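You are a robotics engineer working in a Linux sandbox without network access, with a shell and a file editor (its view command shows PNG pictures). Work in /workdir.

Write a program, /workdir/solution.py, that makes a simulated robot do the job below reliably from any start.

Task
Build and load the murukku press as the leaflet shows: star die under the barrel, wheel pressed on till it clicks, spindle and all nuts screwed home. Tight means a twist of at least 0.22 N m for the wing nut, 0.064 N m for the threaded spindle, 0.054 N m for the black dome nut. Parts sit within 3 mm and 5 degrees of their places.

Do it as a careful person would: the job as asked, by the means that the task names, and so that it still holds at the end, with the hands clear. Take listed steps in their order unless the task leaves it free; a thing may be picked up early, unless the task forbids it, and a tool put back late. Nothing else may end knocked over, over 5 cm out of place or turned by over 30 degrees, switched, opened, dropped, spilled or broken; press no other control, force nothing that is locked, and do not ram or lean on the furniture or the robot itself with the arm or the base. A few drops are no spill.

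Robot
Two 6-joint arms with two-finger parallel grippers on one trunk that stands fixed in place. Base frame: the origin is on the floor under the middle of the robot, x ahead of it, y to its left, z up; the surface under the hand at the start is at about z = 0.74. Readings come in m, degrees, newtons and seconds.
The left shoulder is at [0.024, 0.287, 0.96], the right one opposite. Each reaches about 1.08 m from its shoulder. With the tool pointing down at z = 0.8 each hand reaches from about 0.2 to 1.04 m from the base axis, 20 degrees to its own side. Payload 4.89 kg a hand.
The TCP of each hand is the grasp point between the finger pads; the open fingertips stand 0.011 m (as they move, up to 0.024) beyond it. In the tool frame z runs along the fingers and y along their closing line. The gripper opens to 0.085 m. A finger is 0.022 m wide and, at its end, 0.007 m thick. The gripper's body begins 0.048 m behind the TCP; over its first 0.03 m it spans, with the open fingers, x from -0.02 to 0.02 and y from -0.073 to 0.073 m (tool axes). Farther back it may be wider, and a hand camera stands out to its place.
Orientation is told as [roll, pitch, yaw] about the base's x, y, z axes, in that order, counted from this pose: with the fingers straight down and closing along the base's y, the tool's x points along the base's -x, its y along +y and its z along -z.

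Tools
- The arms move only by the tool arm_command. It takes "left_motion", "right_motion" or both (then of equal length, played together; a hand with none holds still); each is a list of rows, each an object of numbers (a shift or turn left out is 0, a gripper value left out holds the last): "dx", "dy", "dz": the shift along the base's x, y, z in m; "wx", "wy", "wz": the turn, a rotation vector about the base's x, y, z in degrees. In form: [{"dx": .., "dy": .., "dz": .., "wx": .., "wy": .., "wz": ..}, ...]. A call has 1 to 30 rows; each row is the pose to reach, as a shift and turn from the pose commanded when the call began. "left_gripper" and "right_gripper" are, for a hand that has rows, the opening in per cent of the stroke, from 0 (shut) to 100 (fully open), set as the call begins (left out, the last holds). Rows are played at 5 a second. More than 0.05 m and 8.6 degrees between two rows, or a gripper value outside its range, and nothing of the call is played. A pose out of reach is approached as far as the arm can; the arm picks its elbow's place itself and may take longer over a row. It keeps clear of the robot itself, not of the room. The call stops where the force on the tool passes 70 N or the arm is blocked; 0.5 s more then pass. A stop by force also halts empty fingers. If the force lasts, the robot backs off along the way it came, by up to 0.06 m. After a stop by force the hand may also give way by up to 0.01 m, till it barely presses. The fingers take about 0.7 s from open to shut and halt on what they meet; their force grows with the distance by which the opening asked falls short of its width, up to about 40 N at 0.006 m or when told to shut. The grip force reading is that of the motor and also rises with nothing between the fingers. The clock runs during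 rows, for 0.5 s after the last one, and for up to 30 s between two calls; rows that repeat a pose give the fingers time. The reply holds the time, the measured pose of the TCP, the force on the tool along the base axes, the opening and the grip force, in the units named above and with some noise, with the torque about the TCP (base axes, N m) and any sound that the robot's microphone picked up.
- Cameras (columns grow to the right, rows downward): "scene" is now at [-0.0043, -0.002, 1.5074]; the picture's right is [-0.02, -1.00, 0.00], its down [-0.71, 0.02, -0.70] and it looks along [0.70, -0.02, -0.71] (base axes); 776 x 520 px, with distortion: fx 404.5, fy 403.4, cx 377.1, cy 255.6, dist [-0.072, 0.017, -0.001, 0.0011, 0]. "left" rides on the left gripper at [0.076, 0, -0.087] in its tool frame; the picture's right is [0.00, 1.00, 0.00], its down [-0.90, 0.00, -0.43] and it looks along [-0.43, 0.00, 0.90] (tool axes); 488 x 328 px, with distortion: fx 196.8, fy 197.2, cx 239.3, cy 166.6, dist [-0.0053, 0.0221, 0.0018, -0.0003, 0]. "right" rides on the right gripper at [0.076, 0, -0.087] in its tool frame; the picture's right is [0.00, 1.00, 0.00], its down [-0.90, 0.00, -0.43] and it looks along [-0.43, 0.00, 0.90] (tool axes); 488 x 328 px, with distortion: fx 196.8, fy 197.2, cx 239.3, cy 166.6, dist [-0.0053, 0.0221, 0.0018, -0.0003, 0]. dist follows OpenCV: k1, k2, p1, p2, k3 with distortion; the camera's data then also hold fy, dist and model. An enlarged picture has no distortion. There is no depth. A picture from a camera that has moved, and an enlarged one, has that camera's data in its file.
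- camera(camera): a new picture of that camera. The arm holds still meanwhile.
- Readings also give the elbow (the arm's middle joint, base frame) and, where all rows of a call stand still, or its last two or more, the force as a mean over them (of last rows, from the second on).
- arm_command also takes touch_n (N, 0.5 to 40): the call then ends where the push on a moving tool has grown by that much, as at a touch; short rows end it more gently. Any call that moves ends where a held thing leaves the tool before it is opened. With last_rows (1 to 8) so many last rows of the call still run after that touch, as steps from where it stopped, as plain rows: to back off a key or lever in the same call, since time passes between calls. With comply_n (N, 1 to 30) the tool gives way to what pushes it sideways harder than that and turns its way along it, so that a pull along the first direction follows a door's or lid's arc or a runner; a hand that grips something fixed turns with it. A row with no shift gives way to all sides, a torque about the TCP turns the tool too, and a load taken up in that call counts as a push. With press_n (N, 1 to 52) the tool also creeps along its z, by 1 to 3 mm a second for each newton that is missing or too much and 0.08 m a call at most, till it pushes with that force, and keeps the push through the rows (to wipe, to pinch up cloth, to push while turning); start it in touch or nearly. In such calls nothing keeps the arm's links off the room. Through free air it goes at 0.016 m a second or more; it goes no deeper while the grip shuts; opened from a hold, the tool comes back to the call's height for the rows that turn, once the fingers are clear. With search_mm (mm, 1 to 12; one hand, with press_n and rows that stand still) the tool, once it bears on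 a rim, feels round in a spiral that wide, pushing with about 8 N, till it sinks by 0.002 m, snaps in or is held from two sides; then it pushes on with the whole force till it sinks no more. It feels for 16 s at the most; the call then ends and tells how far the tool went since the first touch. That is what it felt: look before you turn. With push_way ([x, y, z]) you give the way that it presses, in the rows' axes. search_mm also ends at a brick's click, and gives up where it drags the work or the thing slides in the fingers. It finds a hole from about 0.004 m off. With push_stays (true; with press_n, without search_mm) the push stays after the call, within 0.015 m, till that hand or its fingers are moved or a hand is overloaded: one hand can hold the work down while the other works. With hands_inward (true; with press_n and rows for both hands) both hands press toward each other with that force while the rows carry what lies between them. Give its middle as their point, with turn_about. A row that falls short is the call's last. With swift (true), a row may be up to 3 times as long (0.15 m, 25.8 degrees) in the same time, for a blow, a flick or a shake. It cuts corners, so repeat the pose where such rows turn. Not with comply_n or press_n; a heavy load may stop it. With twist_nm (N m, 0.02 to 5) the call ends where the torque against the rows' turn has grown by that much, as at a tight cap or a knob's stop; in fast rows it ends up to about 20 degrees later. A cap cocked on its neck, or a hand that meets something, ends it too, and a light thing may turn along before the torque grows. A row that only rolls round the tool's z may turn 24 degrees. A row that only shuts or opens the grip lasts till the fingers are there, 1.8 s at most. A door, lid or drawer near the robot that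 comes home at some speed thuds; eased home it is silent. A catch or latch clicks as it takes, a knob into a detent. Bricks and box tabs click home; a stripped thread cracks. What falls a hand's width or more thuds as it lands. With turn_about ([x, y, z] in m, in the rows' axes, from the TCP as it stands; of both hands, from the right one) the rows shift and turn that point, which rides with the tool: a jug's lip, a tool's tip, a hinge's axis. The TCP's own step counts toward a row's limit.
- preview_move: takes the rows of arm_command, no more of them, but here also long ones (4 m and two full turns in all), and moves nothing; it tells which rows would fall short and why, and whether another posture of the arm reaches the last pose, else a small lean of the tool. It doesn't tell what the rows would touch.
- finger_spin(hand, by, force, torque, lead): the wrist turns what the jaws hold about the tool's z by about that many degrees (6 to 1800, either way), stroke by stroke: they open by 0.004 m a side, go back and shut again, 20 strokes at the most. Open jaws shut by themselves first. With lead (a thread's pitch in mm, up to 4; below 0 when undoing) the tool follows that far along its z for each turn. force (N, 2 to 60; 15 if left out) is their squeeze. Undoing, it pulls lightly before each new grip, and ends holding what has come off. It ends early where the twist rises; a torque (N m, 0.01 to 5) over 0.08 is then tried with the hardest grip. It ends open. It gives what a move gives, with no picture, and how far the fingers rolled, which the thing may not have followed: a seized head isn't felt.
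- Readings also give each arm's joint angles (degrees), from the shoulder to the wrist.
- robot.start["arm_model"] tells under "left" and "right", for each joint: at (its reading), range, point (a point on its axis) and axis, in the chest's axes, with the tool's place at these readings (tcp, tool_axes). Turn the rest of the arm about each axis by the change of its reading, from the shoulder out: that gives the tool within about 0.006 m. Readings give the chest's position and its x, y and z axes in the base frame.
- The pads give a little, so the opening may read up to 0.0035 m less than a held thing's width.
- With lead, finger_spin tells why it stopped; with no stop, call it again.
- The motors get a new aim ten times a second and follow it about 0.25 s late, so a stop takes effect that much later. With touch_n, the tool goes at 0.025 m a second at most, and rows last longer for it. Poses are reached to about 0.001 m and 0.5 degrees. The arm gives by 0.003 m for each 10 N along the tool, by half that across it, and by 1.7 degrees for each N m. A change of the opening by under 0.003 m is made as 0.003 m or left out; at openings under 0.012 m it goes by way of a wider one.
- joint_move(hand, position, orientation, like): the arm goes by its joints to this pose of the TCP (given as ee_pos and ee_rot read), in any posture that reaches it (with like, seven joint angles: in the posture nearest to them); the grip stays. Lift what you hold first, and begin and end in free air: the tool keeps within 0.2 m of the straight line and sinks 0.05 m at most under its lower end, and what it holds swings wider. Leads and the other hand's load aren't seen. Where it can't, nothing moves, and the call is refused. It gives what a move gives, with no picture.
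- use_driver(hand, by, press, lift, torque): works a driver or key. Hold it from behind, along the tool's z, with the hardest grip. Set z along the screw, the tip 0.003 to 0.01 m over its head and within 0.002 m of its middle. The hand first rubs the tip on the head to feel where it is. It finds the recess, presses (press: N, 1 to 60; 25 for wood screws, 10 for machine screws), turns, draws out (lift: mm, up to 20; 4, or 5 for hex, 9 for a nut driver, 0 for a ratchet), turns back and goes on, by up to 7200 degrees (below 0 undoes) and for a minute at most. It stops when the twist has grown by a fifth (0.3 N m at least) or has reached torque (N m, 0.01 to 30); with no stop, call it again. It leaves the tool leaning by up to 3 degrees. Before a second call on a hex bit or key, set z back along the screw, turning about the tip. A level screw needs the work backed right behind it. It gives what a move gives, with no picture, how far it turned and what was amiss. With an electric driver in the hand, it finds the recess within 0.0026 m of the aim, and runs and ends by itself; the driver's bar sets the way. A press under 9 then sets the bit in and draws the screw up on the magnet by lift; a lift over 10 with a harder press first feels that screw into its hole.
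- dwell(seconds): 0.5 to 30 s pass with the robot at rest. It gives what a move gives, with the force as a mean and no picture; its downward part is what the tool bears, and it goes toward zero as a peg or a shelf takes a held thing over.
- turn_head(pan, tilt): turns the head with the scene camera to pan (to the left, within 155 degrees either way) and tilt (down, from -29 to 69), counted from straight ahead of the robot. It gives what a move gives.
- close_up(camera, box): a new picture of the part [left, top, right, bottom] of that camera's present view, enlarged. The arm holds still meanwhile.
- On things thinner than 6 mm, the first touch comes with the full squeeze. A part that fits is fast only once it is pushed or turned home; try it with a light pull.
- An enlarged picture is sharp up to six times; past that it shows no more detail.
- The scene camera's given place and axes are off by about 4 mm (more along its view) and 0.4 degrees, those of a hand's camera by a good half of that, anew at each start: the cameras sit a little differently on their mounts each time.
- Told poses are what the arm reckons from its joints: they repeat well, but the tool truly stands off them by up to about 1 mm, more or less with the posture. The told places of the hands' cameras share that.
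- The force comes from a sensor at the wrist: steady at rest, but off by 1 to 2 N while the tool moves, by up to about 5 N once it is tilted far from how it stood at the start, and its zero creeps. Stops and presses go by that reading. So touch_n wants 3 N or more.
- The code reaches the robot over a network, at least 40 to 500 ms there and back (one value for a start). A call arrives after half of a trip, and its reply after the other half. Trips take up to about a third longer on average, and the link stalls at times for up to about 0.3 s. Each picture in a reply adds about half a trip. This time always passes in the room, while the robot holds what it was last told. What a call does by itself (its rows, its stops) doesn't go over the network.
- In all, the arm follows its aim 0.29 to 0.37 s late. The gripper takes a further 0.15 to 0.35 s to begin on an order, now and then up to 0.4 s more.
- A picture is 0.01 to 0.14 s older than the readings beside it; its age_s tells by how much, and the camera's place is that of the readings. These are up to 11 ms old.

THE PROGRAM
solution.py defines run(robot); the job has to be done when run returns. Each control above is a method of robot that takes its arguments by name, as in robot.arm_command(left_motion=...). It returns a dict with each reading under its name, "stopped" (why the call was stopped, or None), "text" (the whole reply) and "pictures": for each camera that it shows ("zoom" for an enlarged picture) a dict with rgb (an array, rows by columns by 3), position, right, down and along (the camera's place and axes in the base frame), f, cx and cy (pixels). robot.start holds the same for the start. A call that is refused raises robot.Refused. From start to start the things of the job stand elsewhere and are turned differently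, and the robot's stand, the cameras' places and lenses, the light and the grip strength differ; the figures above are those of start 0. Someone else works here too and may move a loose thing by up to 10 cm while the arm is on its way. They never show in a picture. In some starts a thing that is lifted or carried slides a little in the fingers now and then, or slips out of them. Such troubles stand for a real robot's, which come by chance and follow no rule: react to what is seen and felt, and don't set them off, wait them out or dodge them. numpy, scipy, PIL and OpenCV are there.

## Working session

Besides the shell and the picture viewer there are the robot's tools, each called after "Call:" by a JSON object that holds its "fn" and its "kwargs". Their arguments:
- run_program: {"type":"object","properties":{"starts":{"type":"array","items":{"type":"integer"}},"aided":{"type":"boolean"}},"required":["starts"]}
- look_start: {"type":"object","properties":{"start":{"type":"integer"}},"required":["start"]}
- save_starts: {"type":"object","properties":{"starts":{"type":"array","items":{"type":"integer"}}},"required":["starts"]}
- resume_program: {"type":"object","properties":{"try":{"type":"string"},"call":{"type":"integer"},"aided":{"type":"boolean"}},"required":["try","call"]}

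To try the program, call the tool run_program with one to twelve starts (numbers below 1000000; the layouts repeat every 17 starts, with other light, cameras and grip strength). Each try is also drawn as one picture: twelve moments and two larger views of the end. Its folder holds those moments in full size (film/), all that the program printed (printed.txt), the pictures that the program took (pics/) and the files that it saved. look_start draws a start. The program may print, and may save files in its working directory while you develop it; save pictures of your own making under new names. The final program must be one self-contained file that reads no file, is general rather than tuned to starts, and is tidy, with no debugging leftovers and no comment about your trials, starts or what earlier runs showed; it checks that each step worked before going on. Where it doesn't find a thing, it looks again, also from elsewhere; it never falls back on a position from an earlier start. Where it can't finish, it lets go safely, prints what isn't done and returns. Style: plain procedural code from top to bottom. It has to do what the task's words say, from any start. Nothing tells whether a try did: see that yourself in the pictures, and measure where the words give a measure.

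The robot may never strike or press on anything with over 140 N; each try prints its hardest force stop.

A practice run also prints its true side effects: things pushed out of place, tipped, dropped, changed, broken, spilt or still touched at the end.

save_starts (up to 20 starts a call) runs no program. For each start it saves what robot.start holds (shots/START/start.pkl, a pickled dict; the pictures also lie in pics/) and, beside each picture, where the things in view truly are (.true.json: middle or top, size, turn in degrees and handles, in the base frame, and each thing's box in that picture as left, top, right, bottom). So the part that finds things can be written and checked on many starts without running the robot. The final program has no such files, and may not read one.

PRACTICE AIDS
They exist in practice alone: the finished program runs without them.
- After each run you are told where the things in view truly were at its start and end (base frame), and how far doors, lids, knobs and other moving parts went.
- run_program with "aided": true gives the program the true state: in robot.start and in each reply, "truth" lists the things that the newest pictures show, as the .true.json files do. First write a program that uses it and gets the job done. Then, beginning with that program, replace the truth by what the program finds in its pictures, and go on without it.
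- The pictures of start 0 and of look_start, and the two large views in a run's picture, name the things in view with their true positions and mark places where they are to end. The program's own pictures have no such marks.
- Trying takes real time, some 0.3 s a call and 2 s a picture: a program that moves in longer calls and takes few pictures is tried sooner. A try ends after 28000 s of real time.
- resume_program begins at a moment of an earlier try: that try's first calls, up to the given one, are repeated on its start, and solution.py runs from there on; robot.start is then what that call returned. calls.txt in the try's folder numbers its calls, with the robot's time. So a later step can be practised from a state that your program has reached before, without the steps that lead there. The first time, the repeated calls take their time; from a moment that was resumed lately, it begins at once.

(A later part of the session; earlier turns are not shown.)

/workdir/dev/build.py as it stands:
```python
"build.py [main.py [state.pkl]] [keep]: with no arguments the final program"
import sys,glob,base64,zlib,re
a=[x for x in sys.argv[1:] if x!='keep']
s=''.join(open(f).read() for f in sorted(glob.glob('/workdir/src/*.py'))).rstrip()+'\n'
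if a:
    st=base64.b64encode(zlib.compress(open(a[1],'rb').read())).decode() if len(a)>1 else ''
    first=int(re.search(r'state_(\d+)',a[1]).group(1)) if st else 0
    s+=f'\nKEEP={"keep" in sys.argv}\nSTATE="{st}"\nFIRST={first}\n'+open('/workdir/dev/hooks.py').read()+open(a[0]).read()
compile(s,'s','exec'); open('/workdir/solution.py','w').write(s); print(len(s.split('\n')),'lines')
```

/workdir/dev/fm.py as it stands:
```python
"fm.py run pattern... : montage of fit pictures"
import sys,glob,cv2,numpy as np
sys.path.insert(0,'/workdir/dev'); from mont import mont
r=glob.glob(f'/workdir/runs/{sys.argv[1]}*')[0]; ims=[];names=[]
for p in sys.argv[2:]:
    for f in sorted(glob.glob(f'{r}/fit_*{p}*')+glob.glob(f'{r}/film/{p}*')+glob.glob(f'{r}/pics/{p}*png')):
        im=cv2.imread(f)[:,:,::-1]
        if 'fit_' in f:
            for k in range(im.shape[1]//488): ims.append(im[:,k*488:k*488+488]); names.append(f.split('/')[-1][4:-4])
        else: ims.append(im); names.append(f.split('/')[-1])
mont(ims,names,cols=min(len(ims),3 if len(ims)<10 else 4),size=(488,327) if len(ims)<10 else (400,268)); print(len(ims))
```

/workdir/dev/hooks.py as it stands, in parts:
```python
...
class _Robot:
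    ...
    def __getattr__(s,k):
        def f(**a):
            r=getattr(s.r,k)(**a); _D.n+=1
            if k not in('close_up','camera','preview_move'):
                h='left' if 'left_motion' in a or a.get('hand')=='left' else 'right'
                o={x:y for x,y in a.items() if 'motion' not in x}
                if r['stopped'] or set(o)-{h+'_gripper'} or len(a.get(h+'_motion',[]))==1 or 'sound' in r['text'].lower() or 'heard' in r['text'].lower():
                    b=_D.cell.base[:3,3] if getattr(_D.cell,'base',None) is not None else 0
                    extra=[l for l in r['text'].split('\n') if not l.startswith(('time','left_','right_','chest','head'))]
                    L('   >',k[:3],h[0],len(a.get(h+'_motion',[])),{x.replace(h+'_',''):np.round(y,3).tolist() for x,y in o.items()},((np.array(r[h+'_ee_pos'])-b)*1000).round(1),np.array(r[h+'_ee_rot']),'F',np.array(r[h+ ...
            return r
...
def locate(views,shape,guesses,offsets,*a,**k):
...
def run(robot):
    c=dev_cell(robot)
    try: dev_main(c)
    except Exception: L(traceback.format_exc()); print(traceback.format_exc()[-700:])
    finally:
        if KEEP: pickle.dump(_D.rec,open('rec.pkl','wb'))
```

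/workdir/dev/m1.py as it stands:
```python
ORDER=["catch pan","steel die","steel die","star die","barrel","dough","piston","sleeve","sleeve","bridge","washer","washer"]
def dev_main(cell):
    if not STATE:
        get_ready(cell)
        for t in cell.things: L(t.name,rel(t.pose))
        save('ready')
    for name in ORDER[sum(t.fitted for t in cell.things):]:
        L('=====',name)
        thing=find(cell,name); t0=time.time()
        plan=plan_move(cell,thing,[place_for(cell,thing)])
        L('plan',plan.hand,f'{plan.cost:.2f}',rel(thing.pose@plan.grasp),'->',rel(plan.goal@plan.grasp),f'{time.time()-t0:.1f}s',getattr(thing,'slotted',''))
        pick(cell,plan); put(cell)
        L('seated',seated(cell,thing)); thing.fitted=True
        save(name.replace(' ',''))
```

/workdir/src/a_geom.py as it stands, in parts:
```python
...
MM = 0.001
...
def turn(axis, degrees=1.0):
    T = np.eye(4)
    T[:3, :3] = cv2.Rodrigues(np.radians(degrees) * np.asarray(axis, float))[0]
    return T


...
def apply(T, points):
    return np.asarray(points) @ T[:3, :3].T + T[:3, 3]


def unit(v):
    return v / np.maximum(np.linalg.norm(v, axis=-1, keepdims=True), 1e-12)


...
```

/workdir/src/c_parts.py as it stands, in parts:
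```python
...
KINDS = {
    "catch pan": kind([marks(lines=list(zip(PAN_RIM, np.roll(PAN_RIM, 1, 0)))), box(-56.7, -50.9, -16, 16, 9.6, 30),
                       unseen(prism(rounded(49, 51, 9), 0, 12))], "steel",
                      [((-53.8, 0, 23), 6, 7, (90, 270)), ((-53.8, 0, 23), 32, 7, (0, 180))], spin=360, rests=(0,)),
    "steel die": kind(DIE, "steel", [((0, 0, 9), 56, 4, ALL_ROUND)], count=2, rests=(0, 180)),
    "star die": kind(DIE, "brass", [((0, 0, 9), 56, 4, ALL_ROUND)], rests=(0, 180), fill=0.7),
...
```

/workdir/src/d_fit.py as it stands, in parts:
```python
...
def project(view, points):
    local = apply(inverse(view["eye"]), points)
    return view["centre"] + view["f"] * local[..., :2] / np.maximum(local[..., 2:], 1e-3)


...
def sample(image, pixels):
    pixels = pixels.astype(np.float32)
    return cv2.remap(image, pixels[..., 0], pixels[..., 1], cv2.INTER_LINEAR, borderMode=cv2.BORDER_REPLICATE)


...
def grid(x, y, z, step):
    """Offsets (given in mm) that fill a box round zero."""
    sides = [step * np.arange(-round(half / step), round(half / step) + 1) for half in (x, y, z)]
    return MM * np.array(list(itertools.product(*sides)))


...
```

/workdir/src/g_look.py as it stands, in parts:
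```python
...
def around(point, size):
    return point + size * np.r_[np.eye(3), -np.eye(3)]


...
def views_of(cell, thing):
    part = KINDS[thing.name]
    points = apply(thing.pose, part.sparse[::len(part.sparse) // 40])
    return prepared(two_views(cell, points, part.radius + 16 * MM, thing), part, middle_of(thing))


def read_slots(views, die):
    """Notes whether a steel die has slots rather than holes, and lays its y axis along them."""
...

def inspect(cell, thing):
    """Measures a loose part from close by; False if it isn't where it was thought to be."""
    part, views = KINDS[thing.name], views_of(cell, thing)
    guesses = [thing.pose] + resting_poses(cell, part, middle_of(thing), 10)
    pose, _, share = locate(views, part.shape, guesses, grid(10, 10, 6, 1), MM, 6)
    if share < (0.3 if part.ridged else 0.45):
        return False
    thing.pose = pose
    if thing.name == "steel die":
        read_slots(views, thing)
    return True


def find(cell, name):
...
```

View /workdir/v/m.png

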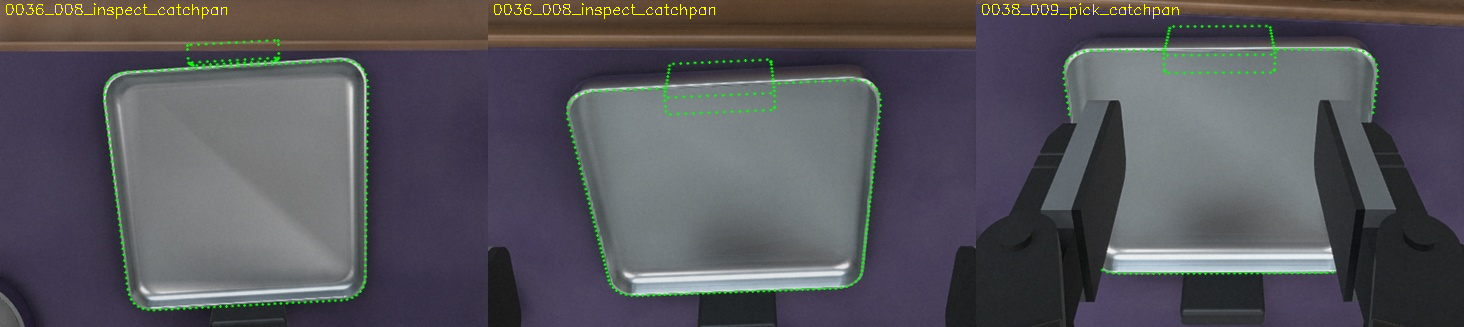

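```bash
cd /workdir && python3 - <<'E'
s=open('src/g_look.py').read()
s=s.replace('''    return point + size * np.r_[np.eye(3), -np.eye(3)]''','''    return point + size * unit(grid(1, 1, 1, 1))''')
s=s.replace("part.radius + 16 * MM, thing)","1.15 * part.radius + 14 * MM, thing)")
s=s.replace('''def inspect(cell, thing):''','''def read_tab(views, pan):
    """The pan is nearly square: its black tab tells which way round it lies."""
    shape, tab = KINDS[pan.name].shape, MM * np.array([[(-54, y, 29) for y in range(-12, 13, 3)]])
    pose = min((pan.pose @ turn(Z, yaw) for yaw in (0, 90, 180, 270)), key=lambda pose: sum(
        sample(view["tone"], project(view, apply(pose, tab))).mean() for view in views))
    pan.pose = locate(views, shape, [pose], grid(3, 3, 6, 1), MM, 1, (2, 2, 2, 2, 2, 2))[0]


def inspect(cell, thing):''').replace('''        read_slots(views, thing)
    return True''','''        read_slots(views, thing)
    if thing.name == "catch pan":
        read_tab(views, thing)
    return True''')
open('src/g_look.py','w').write(s)
s=open('dev/hooks.py').read()
s=s.replace("""l.startswith(('time','left_','right_','chest','head'))""","""l.startswith(('time','left','right','chest','head'))""")
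s=s.replace("print(traceback.format_exc()[-700:])","print(traceback.format_exc()[-150:])")
open('dev/hooks.py','w').write(s)
E
python3 dev/build.py dev/m1.py runs/008_start0/state_0032_ready.pkl keep
```

```text
1339 lines
```

Call:
{"fn": "resume_program", "kwargs": {"try": "008_start0", "call": 32}}

```text
start 0: the program ran to its end; ended at 85 s after 9 calls; force stops 0; side effects: none; picture: runs/009_start0/film.png
truly, at the start (base frame, m): catch pan middle [0.639, 0.227, 0.767], turned 93.0 degrees; brass star die middle [0.596, -0.018, 0.758], turned -88.0 degrees; spare steel die middle [0.699, 0.103, 0.758], turned 6.0 degrees; spare steel die middle [0.793, -0.435, 0.756], turned 137.0 degrees; brass barrel middle [0.775, 0.423, 0.783], turned -137.0 degrees; dough log middle [0.604, 0.371, 0.77], turned -42.0 degrees; piston middle [0.904, 0.127, 0.77], turned -93.0 degrees; green bridge bar middle [0.765, 0.295, 0.773], turned -90.0 degrees; pillar sleeve middle [0.865, -0.21, 0.794], turned -90.0 degrees; thick washer middle [0.785, -0.21, 0.763], turned -90.0 degrees; pillar sleeve middle [0.865, -0.265, 0.794], turned -90.0 degrees; thick washer middle [0.785, -0.265, 0.763], turned -90.0 degrees; wing nut middle [0.601, -0.318, 0.76], turned 54.0 degrees; wing nut middle [0.718, -0.395, 0.76], turned -171.0 degrees; threaded spindle middle [0.856, -0.307, 0.763], turned -17.0 degrees; red hand wheel middle [0.597, -0.182, 0.761], turned -10.0 degrees
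truly, at the end (base frame, m): catch pan middle [0.638, 0.227, 0.767], turned 93.0 degrees; brass star die middle [0.596, -0.018, 0.758], turned -88.0 degrees; spare steel die middle [0.699, 0.103, 0.758], turned 6.0 degrees; spare steel die middle [0.793, -0.435, 0.756], turned 137.0 degrees; brass barrel middle [0.775, 0.423, 0.783], turned -137.0 degrees; dough log middle [0.604, 0.371, 0.77], turned -42.0 degrees; piston middle [0.904, 0.127, 0.77], turned -93.0 degrees; green bridge bar middle [0.765, 0.295, 0.773], turned -90.0 degrees; pillar sleeve middle [0.865, -0.21, 0.794], turned -90.0 degrees; thick washer middle [0.785, -0.21, 0.763], turned -90.0 degrees; pillar sleeve middle [0.865, -0.265, 0.794], turned -90.0 degrees; thick washer middle [0.785, -0.265, 0.763], turned -90.0 degrees; wing nut middle [0.601, -0.318, 0.76], turned 54.0 degrees; wing nut middle [0.718, -0.395, 0.76], turned -171.0 degrees; threaded spindle middle [0.856, -0.307, 0.763], turned -17.0 degrees; red hand wheel middle [0.597, -0.182, 0.761], turned -10.0 degrees
 1143, in check_grip
    raise Trouble(f"the fingers don't hold the {cell.held.thing.name}")
<run_path>.Trouble: the fingers don't hold the catch pan
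```

```bash
cd /workdir && cat > dev/lg <<'E'
#!/bin/bash
# lg run [from-pattern]
f=$(ls -d /workdir/runs/$1*|head -1)/log.txt
grep -v '^    [a-z~^]\|^  *[~^]*$' $f | sed -n "/${2:-.}/,\$p" | sed 's/  */ /g' | cut -c1-${W:-230}
E
chmod +x dev/lg; dev/lg 009; python3 dev/fm.py 009 pan
```

```text
[32|70s] ===== catch pan
[36|75s] locate inspect catch pan [-170.2 227.8 -1.6] tilt 0.0 dir -174 yaw -178 share 0.70 moved 2.9mm 180.0deg 1.1s
[36|75s] locate read_tab catch pan [-170.3 227.6 -1.2] tilt 0.7 dir 139 yaw -177 share 0.82 moved 0.5mm 1.1deg 0.1s
[36|75s] plan left 0.82 [-117. 230.7 39.4] tilt 179.3 dir -41 yaw -177 -> [-53.8 0. 48.1] tilt 180.0 dir -75 yaw -0 0.6s 
[38|78s] locate pick catch pan [-170. 227.7 -1.2] tilt 1.2 dir 134 yaw -177 share 0.83 moved 0.4mm 0.6deg 0.0s
[39|78s] > arm l 12 {'touch_n': 5} [-116.2 231.2 40.5] [-0.9 -0.8 3. ] F [-0.1 0.1 0.5] T [-0.02 -0.03 0.01] w 45.2 0.0 
[40|82s] > arm l 1 {'gripper': 0.0} [-116.2 231.2 40.5] [-0.9 -0.8 2.6] F [-0.5 0. 0.2] T [-0.01 -0.09 -0.01] w 32.0 40.3 
[41|84s] > arm l 6 {} [-117.3 230.9 74.9] [-0.9 -0.8 2.7] F [-0.2 0. -0.4] T [ 0. -0.03 0.01] w 0.0 29.1 stopped in row 6 (left hand): the held thing left the tool; the commanded pose is now the measured one
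[41|85s] Traceback (most recent call last):
 File "solution.py", line 1321, in run
 File "solution.py", line 1336, in dev_main
 File "solution.py", line 1138, in pick
 File "solution.py", line 1143, in check_grip
<run_path>.Trouble: the fingers don't hold the catch pan

5
```

View /workdir/v/m.png

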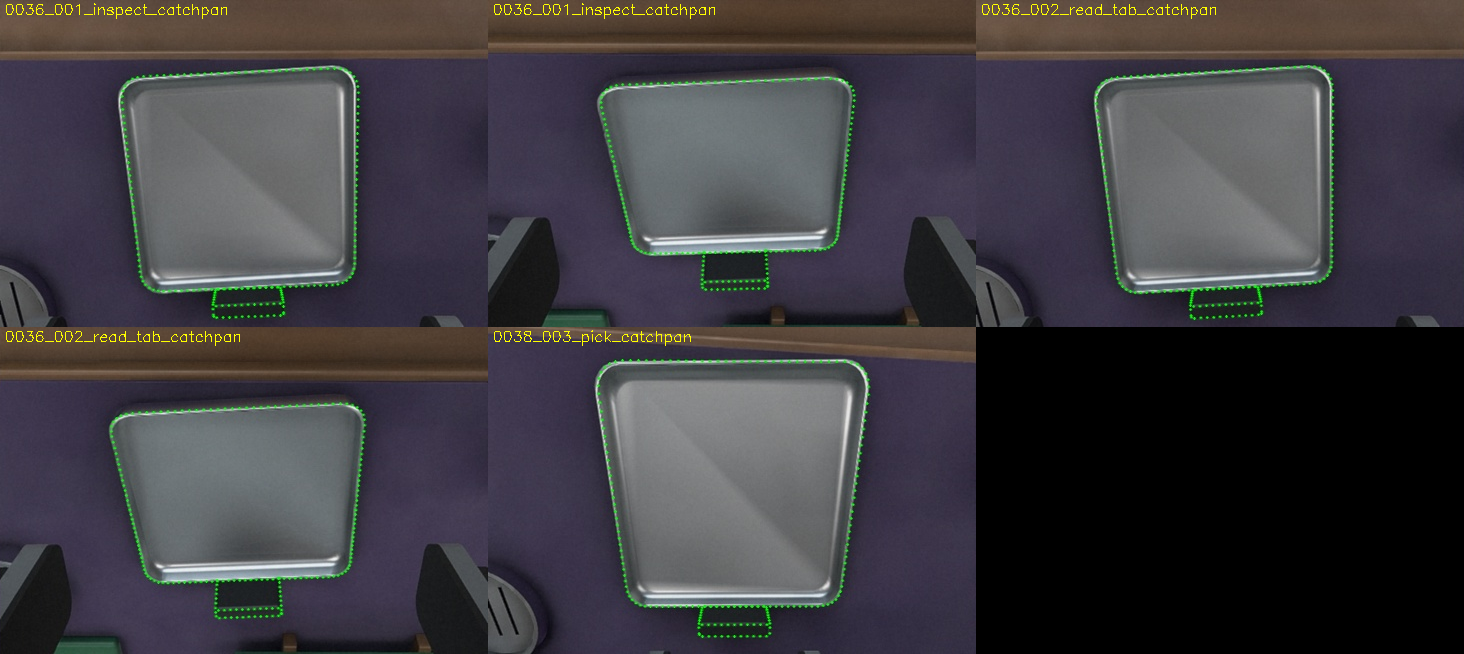

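```bash
cd /workdir && ls && wc -l src/*.py dev/*.py
```

```text
dev
pics
runs
shots
solution.py
src
start0
v
  124 src/a_geom.py
  118 src/b_shapes.py
  100 src/c_parts.py
  169 src/d_fit.py
  157 src/e_find.py
  153 src/f_move.py
  199 src/g_look.py
  197 src/h_handle.py
   52 src/j_job.py
   38 dev/base.py
    9 dev/build.py
   28 dev/cal.py
   73 dev/coll.py
    9 dev/fake.py
   11 dev/fm.py
   53 dev/hooks.py
   48 dev/lib.py
   14 dev/m1.py
   12 dev/mont.py
   20 dev/parts0.py
 1584 total
```

```bash
cd /workdir && cat src/a_geom.py src/b_shapes.py src/c_parts.py
```

```text
import itertools
from types import SimpleNamespace

import cv2
import numpy as np
from scipy.spatial import cKDTree
from scipy.spatial.transform import Rotation

# ---------------------------------------------------------------- frames

MM = 0.001
X, Y, Z = np.eye(3)
HANDS = ("left", "right")
DOWN = np.diag([-1.0, 1.0, -1.0, 1.0])
MIRROR = np.diag([1.0, -1.0, 1.0, 1.0])


def shift(x=0.0, y=0.0, z=0.0):
    T = np.eye(4)
    T[:3, 3] = x, y, z
    return T


def turn(axis, degrees=1.0):
    T = np.eye(4)
    T[:3, :3] = cv2.Rodrigues(np.radians(degrees) * np.asarray(axis, float))[0]
    return T


def inverse(T):
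    out = np.eye(4)
    out[:3, :3] = T[:3, :3].T
    out[:3, 3] = -T[:3, :3].T @ T[:3, 3]
    return out


def apply(T, points):
    return np.asarray(points) @ T[:3, :3].T + T[:3, 3]


def unit(v):
    return v / np.maximum(np.linalg.norm(v, axis=-1, keepdims=True), 1e-12)


def angle(a, b):
    return np.degrees(np.arctan2(np.linalg.norm(np.cross(a, b)), np.dot(a, b)))


def heading(v):
    return np.degrees(np.arctan2(v[1], v[0]))


def wrap(degrees, period=360):
    return (degrees + period / 2) % period - period / 2


def turn_between(A, B):
    """The rotation vector, in degrees, that turns frame A into frame B."""
    return Rotation.from_matrix(B[:3, :3] @ A[:3, :3].T).as_rotvec(degrees=True)


def turned_about(T, point, axis, degrees=1.0):
    return shift(*point) @ turn(axis, degrees) @ shift(*-np.asarray(point)) @ T


def moved_to(T, point):
    return shift(*(np.asarray(point) - T[:3, 3])) @ T


def aligned(T, old, new):
    """T, turned about its origin by the least turn that takes direction old to new."""
    axis = np.cross(old, new)
    if np.linalg.norm(axis) < 1e-9:
        axis = np.cross(old, [0.6, 0.48, 0.64])
    return turned_about(T, T[:3, 3], unit(axis), angle(old, new))


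# ---------------------------------------------------------------- arms

SHOULDER = np.array([0.06, -0.42, 0.96])
UPPER_ARM, FOREARM, WRIST_SIDE, WRIST_AHEAD, TOOL_LENGTH = 0.425, 0.392, 0.134, 0.1, 0.242
JOINT_LOW = np.array([-100, -60, 9, -30, 15, -171])
JOINT_HIGH = np.array([100, 108, 158, 240, 165, 171])


def sided(hand, T):
    """The left arm is the right one's mirror image."""
    return MIRROR @ T @ MIRROR if hand == "left" else T


def arm_frames(hand, q):
    """Frames at shoulder, elbow, first wrist joint, wrist centre and TCP."""
    shoulder = shift(*SHOULDER) @ turn(Z, q[0]) @ turn(Y, q[1])
    elbow = shoulder @ shift(z=UPPER_ARM) @ turn(Y, q[2])
    wrist = elbow @ shift(z=FOREARM) @ turn(Y, -q[3])
    centre = wrist @ shift(WRIST_AHEAD, WRIST_SIDE) @ turn(X, 90 - q[4])
    tcp = centre @ turn(Z, -q[5]) @ DOWN @ shift(z=TOOL_LENGTH)
    return [sided(hand, T) for T in (shoulder, elbow, wrist, centre, tcp)]


def joints_for(hand, tool, leeway=0):
    """Joint angles for a tool pose with the elbow up, or None if it is out of reach."""
    T = sided(hand, tool)
    w = T[:3, 3] - TOOL_LENGTH * T[:3, 2] - SHOULDER
    radius = np.hypot(w[0], w[1])
    if radius < 0.25:
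        return None
    q1 = heading(w) - np.degrees(np.arcsin(WRIST_SIDE / radius))
    plane = turn(Z, -q1)[:3, :3]
    w, R = plane @ w, plane @ T[:3, :3]
    pitch = np.arctan2(-R[0, 2], -R[2, 2])
    ahead, up = w[0] - WRIST_AHEAD * np.cos(pitch), w[2] + WRIST_AHEAD * np.sin(pitch)
    cosine = (ahead ** 2 + up ** 2 - UPPER_ARM ** 2 - FOREARM ** 2) / (2 * UPPER_ARM * FOREARM)
    if abs(cosine) > 1:
        return None
    q3 = np.arccos(cosine)
    q2 = np.arctan2(ahead, up) - np.arctan2(FOREARM * np.sin(q3), UPPER_ARM + FOREARM * cosine)
    rest = turn(Y, -np.degrees(pitch))[:3, :3] @ R @ DOWN[:3, :3]
    q5 = np.pi / 2 - np.arctan2(-rest[1, 2], rest[2, 2])
    q6 = np.arctan2(rest[0, 1], rest[0, 0])
    q = np.r_[q1, np.degrees([q2, q3, q2 + q3 - pitch, q5, q6])]
    return q if np.all(q > JOINT_LOW - leeway) and np.all(q < JOINT_HIGH + leeway) else None


# ---------------------------------------------------------------- shapes (given in mm)

def circle(radius, z, count, x=0.0, y=0.0):
    a = np.linspace(0, 2 * np.pi, count, endpoint=False)
    return np.c_[x + radius * np.cos(a), y + radius * np.sin(a), np.full(count, z)]


def ring(inner, outer, low, high, x=0.0, y=0.0, top=None):
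    """A tube along z; top is its outer radius at the upper end if it tapers."""
    top = outer if top is None else top
    rims = {(outer, low), (top, high), (inner, low), (inner, high)}
    return {"ring": MM * np.array([x, y, inner, outer, top, low, high]),
            "circles": [MM * np.array([x, y, r, z]) for r, z in sorted(rims) if r > 0], "lines": [], "bore": MM * inner,
            "loops": [MM * circle(r, z, 12 + 2 * int(outer), x, y) for r, z in ((outer, low), (top, high))]}


def prism(outline, low, high, pose=np.eye(4), corners=True):
    """A convex outline, counter-clockwise, raised from low to high."""
    under, over = (MM * np.c_[outline, np.full(len(outline), z)] for z in (low, high))
    normals = np.r_[unit(np.cross(np.roll(under, -1, 0) - under, Z)), [-Z, Z]] @ pose[:3, :3].T
    under, over = apply(pose, under), apply(pose, over)
    lines = [(loop[i - 1], loop[i]) for loop in (under, over) for i in range(len(loop))]
    return {"normals": normals, "offsets": np.sum(normals * np.r_[under, under[:1], over[:1]], 1),
            "circles": [], "lines": lines + (list(zip(under, over)) if corners else []), "bore": 0,
            "loops": [under, over]}


def box(x0, x1, y0, y1, z0, z1, pose=np.eye(4)):
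    return prism([(x0, y0), (x1, y0), (x1, y1), (x0, y1)], z0, z1, pose)


def rounded(x, y, radius):
    """The outline of a rectangle with round corners."""
    arcs = np.radians([90 * corner + a for corner in range(4) for a in (0, 30, 60, 90)])
    signs = np.repeat([(1, 1), (-1, 1), (-1, -1), (1, -1)], 4, 0)
    return signs * (x - radius, y - radius) + radius * np.c_[np.cos(arcs), np.sin(arcs)]


def unseen(solid):
    """The solid as an obstacle only, with no edges to look for."""
    return {key: value for key, value in solid.items() if key != "ring"} | {"circles": [], "lines": []}


def marks(circles=(), lines=()):
    """Edges on a face: circles as (x, y, radius, z), lines as pairs of points."""
    return {"circles": [MM * np.array(c) for c in circles], "lines": [MM * np.array(ends) for ends in lines]}


def between(a, b, step):
    """Points from a to b; both may be lists of points."""
    return np.linspace(a, b, int(np.max(np.linalg.norm(b - a, axis=-1)) / step) + 2)


def surface(shape, step):
    """Points all over the outside of the shape."""
    points = []
    for solid in shape:
        if "loops" in solid:
            loops = np.array(solid["loops"])
            sides = [between(loops[:, i - 1], loops[:, i], step)[1:] for i in range(loops.shape[1])]
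            under, over = np.concatenate(sides).swapaxes(0, 1)
            points += [between(under, over, step)] + [
                between(loop, loop.mean(0) + solid["bore"] * unit(loop - loop.mean(0)), step) for loop in (under, over)]
    points = np.concatenate([patch.reshape(-1, 3) for patch in points])
    return points[np.unique(np.round(points / (0.8 * step)), axis=0, return_index=True)[1]]


def hidden(shape, points, eye):
    """Which of the points the shape hides from the eye."""
    ray = eye - points
    ray[np.abs(ray) < 1e-9] = 1e-9
    out = np.zeros(len(points), bool)
    skin = 0.15 * MM
    for solid in shape:
        if "ring" in solid:
            x, y, inner, outer, top, low, high = solid["ring"]
            ends = (np.array([[low + skin], [high - skin]]) - points[:, 2]) / ray[:, 2]
            flat = points[:, :2] - (x, y)
            a, b, c = np.sum(ray[:, :2] ** 2, 1), np.sum(flat * ray[:, :2], 1), np.sum(flat ** 2, 1)
            wall, bore = (np.sqrt(np.maximum(b * b - a * (c - r * r), 0))
                          for r in (min(outer, top) - skin, inner + skin))
            enter = np.maximum(np.maximum(ends.min(0), (-b - wall) / a), 0)
            leave = np.minimum(ends.max(0), (-b + wall) / a)
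            out |= (enter < leave) & ~((inner > 0) & (enter >= (-b - bore) / a) & (leave <= (-b + bore) / a))
        elif "normals" in solid:
            slope = ray @ solid["normals"].T + 1e-12
            cross = (solid["offsets"] - skin - points @ solid["normals"].T) / slope
            enter = np.maximum(np.where(slope < 0, cross, 0).max(1), 0)
            out |= enter < np.where(slope > 0, cross, 1).min(1)
    return out


def limbs(solid, eye):
    """The two straight outlines of a ring as the eye sees it."""
    x, y, _, outer, top, low, high = solid["ring"]
    to_eye = eye - (x, y, low)
    facing = (outer + (top - outer) * to_eye[2] / (high - low)) / max(np.hypot(*to_eye[:2]), 1e-9)
    angles = np.arctan2(to_eye[1], to_eye[0]) + np.arccos(np.clip(facing, -1, 1)) * np.array([-1, 1])
    return [[(x + r * np.cos(a), y + r * np.sin(a), z) for r, z in ((outer, low), (top, high))]
            for a in angles if abs(facing) < 0.95]


def edge_points(shape, eye, step):
    """Points and directions along the edges and outlines of the shape that the eye sees."""
    points, ways = [], []
    for solid in shape:
        for x, y, radius, z in solid["circles"]:
            points.append(circle(radius, z, int(2 * np.pi * radius / step) + 1, x, y))
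            ways.append(np.cross(Z, points[-1] - (x, y, z)) / radius)
        for a, b in np.array(solid["lines"] + (limbs(solid, eye) if "ring" in solid else [])):
            count = int(np.linalg.norm(b - a) / step + 0.6)
            points.append(a + np.outer((np.arange(count) + 0.5) / max(count, 1), b - a))
            ways.append(np.tile(unit(b - a), (count, 1)))
    points, ways = np.concatenate(points), np.concatenate(ways)
    seen = ~hidden(shape, points, eye)
    return points[seen], ways[seen]


# ---------------------------------------------------------------- the kit (mm; origin under the base's middle)

SIDES = (1, -1)
STUD_Y, SIDE_RING_Y, PLATE_TOP, DECK_TOP, STUD_TOP = 58, 115.5, 7.9, 52, 160.2
BASE = [box(-55.3, 55.3, -150.7, 150.7, 0, PLATE_TOP), box(-36, 36, -72, 72, 41.5, DECK_TOP),
        box(-36, 36, 54, 72, PLATE_TOP, 41.5), box(-36, 36, -72, -54, PLATE_TOP, 41.5),
        box(50.4, 56.4, -39.5, 39.5, PLATE_TOP, 18.8), ring(29.65, 33, DECK_TOP, 55.7),
        marks([(0, 0, 20.6, DECK_TOP)]),
        *[ring(29, 32.8, PLATE_TOP, 11, y=side * SIDE_RING_Y) for side in SIDES],
        *[ring(0, 3.8, DECK_TOP, STUD_TOP, y=side * STUD_Y) for side in SIDES]]

BOARD_LOW, BOARD_HIGH, BOARD_THICKNESS = MM * np.array([-228, -427]), MM * np.array([105, 427]), 12 * MM
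AREA_LOW, AREA_HIGH = MM * np.array([-250, -540]), MM * np.array([260, 540])
TABLE_HEIGHT = 0.74
TUBE_TOP, TUBE_AT = 29, (60, -365)
TUBE = [ring(6.3, 13, 0, TUBE_TOP)]
HOLDERS = [ring(6.3, 13, 0, TUBE_TOP, *TUBE_AT),
           *[ring(0, 3, 0, 8, x, y) for x, y in ((-104, -198), (-104, -272), (-180, -268))],
           *[ring(0, 6, 0, 10, -20, y) for y in (-210, -265)], *[ring(0, 3, 0, 20, 60, y) for y in (-210, -265)],
           *[box(-62, -18, y - 4, y + 4, 0, 10) for y in (257, 333)]]
LEAFLET = [box(0, 1, -214, 214, 0, 306)]

DIE = [ring(25.7, 27.95, 1.3, 12), ring(0, 25, 1.3, 3)]
WING = [(7.5, 2.6), (15.9, 7.1), (18.25, 16.6), (17.1, 18.9), (12.8, 19.7), (10.6, 18.9), (7, 12)]
PAN_RIM = np.c_[rounded(49.7, 51.6, 9), np.full(16, 12.6)]


def kind(shape, colour, grips, count=1, spin=0, rests=(0, 90, 180), homes=(), fill=0.9, ridged=False):
    """A kind of part, standing on its origin as it does in the press.

    A grip is (point between the pads, width, how far the fingertips reach past it, closing directions).
    spin is the turn after which the part looks the same (0: round), rests are the tilts it can lie at,
    and homes the places of its holders on the board."""
    cloud = surface(shape, 2 * MM)
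    return SimpleNamespace(shape=shape, colour=colour, grips=grips, count=count, spin=spin, rests=rests,
                           homes=homes, fill=fill, ridged=ridged, cloud=cloud, sparse=surface(shape, 4 * MM),
                           middle=(cloud.min(0) + cloud.max(0)) / 2, radius=np.ptp(cloud, axis=0).max() / 2)


ALL_ROUND = range(0, 360, 15)
KINDS = {
    "catch pan": kind([marks(lines=list(zip(PAN_RIM, np.roll(PAN_RIM, 1, 0)))), box(-56.7, -50.9, -16, 16, 9.6, 30),
                       unseen(prism(rounded(49, 51, 9), 0, 12))], "steel",
                      [((-53.8, 0, 23), 6, 7, (90, 270)), ((-53.8, 0, 23), 32, 7, (0, 180))], spin=360, rests=(0,)),
    "steel die": kind(DIE, "steel", [((0, 0, 9), 56, 4, ALL_ROUND)], count=2, rests=(0, 180)),
    "star die": kind(DIE, "brass", [((0, 0, 9), 56, 4, ALL_ROUND)], rests=(0, 180), fill=0.7),
    "barrel": kind([ring(22.2, 24.55, 1.2, 62)], "brass", [((0, 0, z), 49, 10, ALL_ROUND) for z in (50, 36)],
                   rests=(0, 90), fill=0.6),
    "dough": kind([ring(0, 17.4, 0, 2.8, top=19.5), ring(0, 19.5, 2.8, 33.2), ring(0, 19.5, 33.2, 36, top=17.4)],
                  "dough", [((0, 0, 26), 39, 7, ALL_ROUND)], rests=(0, 90), fill=0.75),
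    "piston": kind([ring(0, 21.2, 1.5, 10), ring(0, 9, 10, 36)], "steel", [((0, 0, 31), 18, 4.5, ALL_ROUND)],
                   rests=(0, 115, 180)),
    "sleeve": kind([ring(4.5, 7.95, 0.8, 84)], "steel", [((0, 0, z), 16, 9, ALL_ROUND) for z in (72, 52)], count=2,
                   rests=(0, 90), homes=[(60, -210, 0), (60, -265, 0)], fill=0.5),
    "bridge": kind([box(-15, 15, -72.8, 72.8, 0, 12), ring(6.1, 13.5, 12, 22),
                    marks([(0, side * STUD_Y, 4.3, 12) for side in SIDES])], "green",
                   [((0, 0, 7), 30, 5, (90, 270)), ((0, 0, 18), 27, 4, ALL_ROUND)], spin=180, rests=(0,),
                   homes=[(-40, 295, 10)]),
    "washer": kind([ring(4.8, 9.95, 0.4, 2.4)], "steel", [((0, 0, 1.2), 20, 3, ALL_ROUND)], count=2, rests=(0,),
                   homes=[(-20, -210, 10), (-20, -265, 10)]),
    "wing nut": kind([ring(4.4, 8.3, 0, 12), *[prism(WING, -1.7, 1.7, turn(Z, a) @ turn(X, 90), False)
                                               for a in (0, 180)]], "brass",
                     [((0, 0, 6), 16.5, 3.5, (0, 180)), ((0, 0, 15.5), 36.5, 4.5, (90, 270))], count=2, spin=180,
                     fill=0.55),
    "spindle": kind([ring(0, 4.3, 1.2, 59), ring(0, 12.4, 59, 71.5), ring(0, 4.2, 71.5, 89), ring(0, 2.5, 89, 97)],
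                    "steel", [((0, 0, 65.3), 25.5, 5, ALL_ROUND)], rests=(76, 83, 90, 97, 104), fill=0.75,
                    ridged=True),
    "wheel": kind([ring(30.8, 38.9, 1.3, 8), ring(5.1, 11, 1.3, 18),
                   *[box(10, 32, -4.1, 4.1, 2.4, 7, turn(Z, a)) for a in (0, 120, 240)]], "red",
                  [((0, 0, 13.5), 22, 3.5, ALL_ROUND)], spin=120, rests=(0, 165), fill=0.55),
    "dome nut": kind([ring(0, 11, 0, 14), ring(0, 11, 14, 20, top=7)], "black", [((0, 0, 8), 22, 5, ALL_ROUND)],
                     fill=0.45),
}


# ---------------------------------------------------------------- the gripper (mm, tool frame)

STROKE = 85.3 * MM
CAMERA = shift(0.0755, 0, -0.0874) @ turn(Y, -25.48) @ turn(Z, 90)
PAD_EDGES = [marks(lines=[line for s in SIDES for line in (
    ((11, s * 43.85, -26.4), (11, s * 43.85, 5)), ((11, s * 48.94, -26.4), (11, s * 48.94, 5)),
    ((11, s * 43.85, -26.4), (11, s * 48.94, -26.4)), ((-11, s * 42.48, -20.4), (-11, s * 42.48, 5)),
    ((-5, s * 42.48, 11), (5, s * 42.48, 11)), ((10.04, s * 43.85, 8.85), (10.04, s * 48.94, 8.85)))])]
FINGER = [prism(rounded(11, 18.75, 5.5) - (0, 18.75), -6.4, 0, turn(X, 90)), box(-8, 8, 0, 12.5, -45, -6.5),
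          box(-14, 14, -2, 33, -62, -44)]
BODY = [box(-20, 20, -76, 76, -95, -48), ring(0, 38, -170, -95), box(-56, -32, -15, 15, -125, -82),
        box(62, 98, -15, 15, -118, -81), box(35, 70, -15, 15, -128, -100)]
FINGER_POINTS = np.r_[surface(FINGER[:2], 3.5 * MM), surface(FINGER[2:], 7 * MM)]
BODY_POINTS = surface(BODY, 12 * MM)


def fingertip(width):
    """How far the fingertips stand beyond the TCP at this opening."""
    return MM * (np.sqrt(57.15 ** 2 - (width / MM / 2 - 4.9) ** 2) - 31.9)


def finger_frames(width):
    return [turn(Z, a) @ shift(0, width / 2, fingertip(width)) for a in (0, 180)]
```

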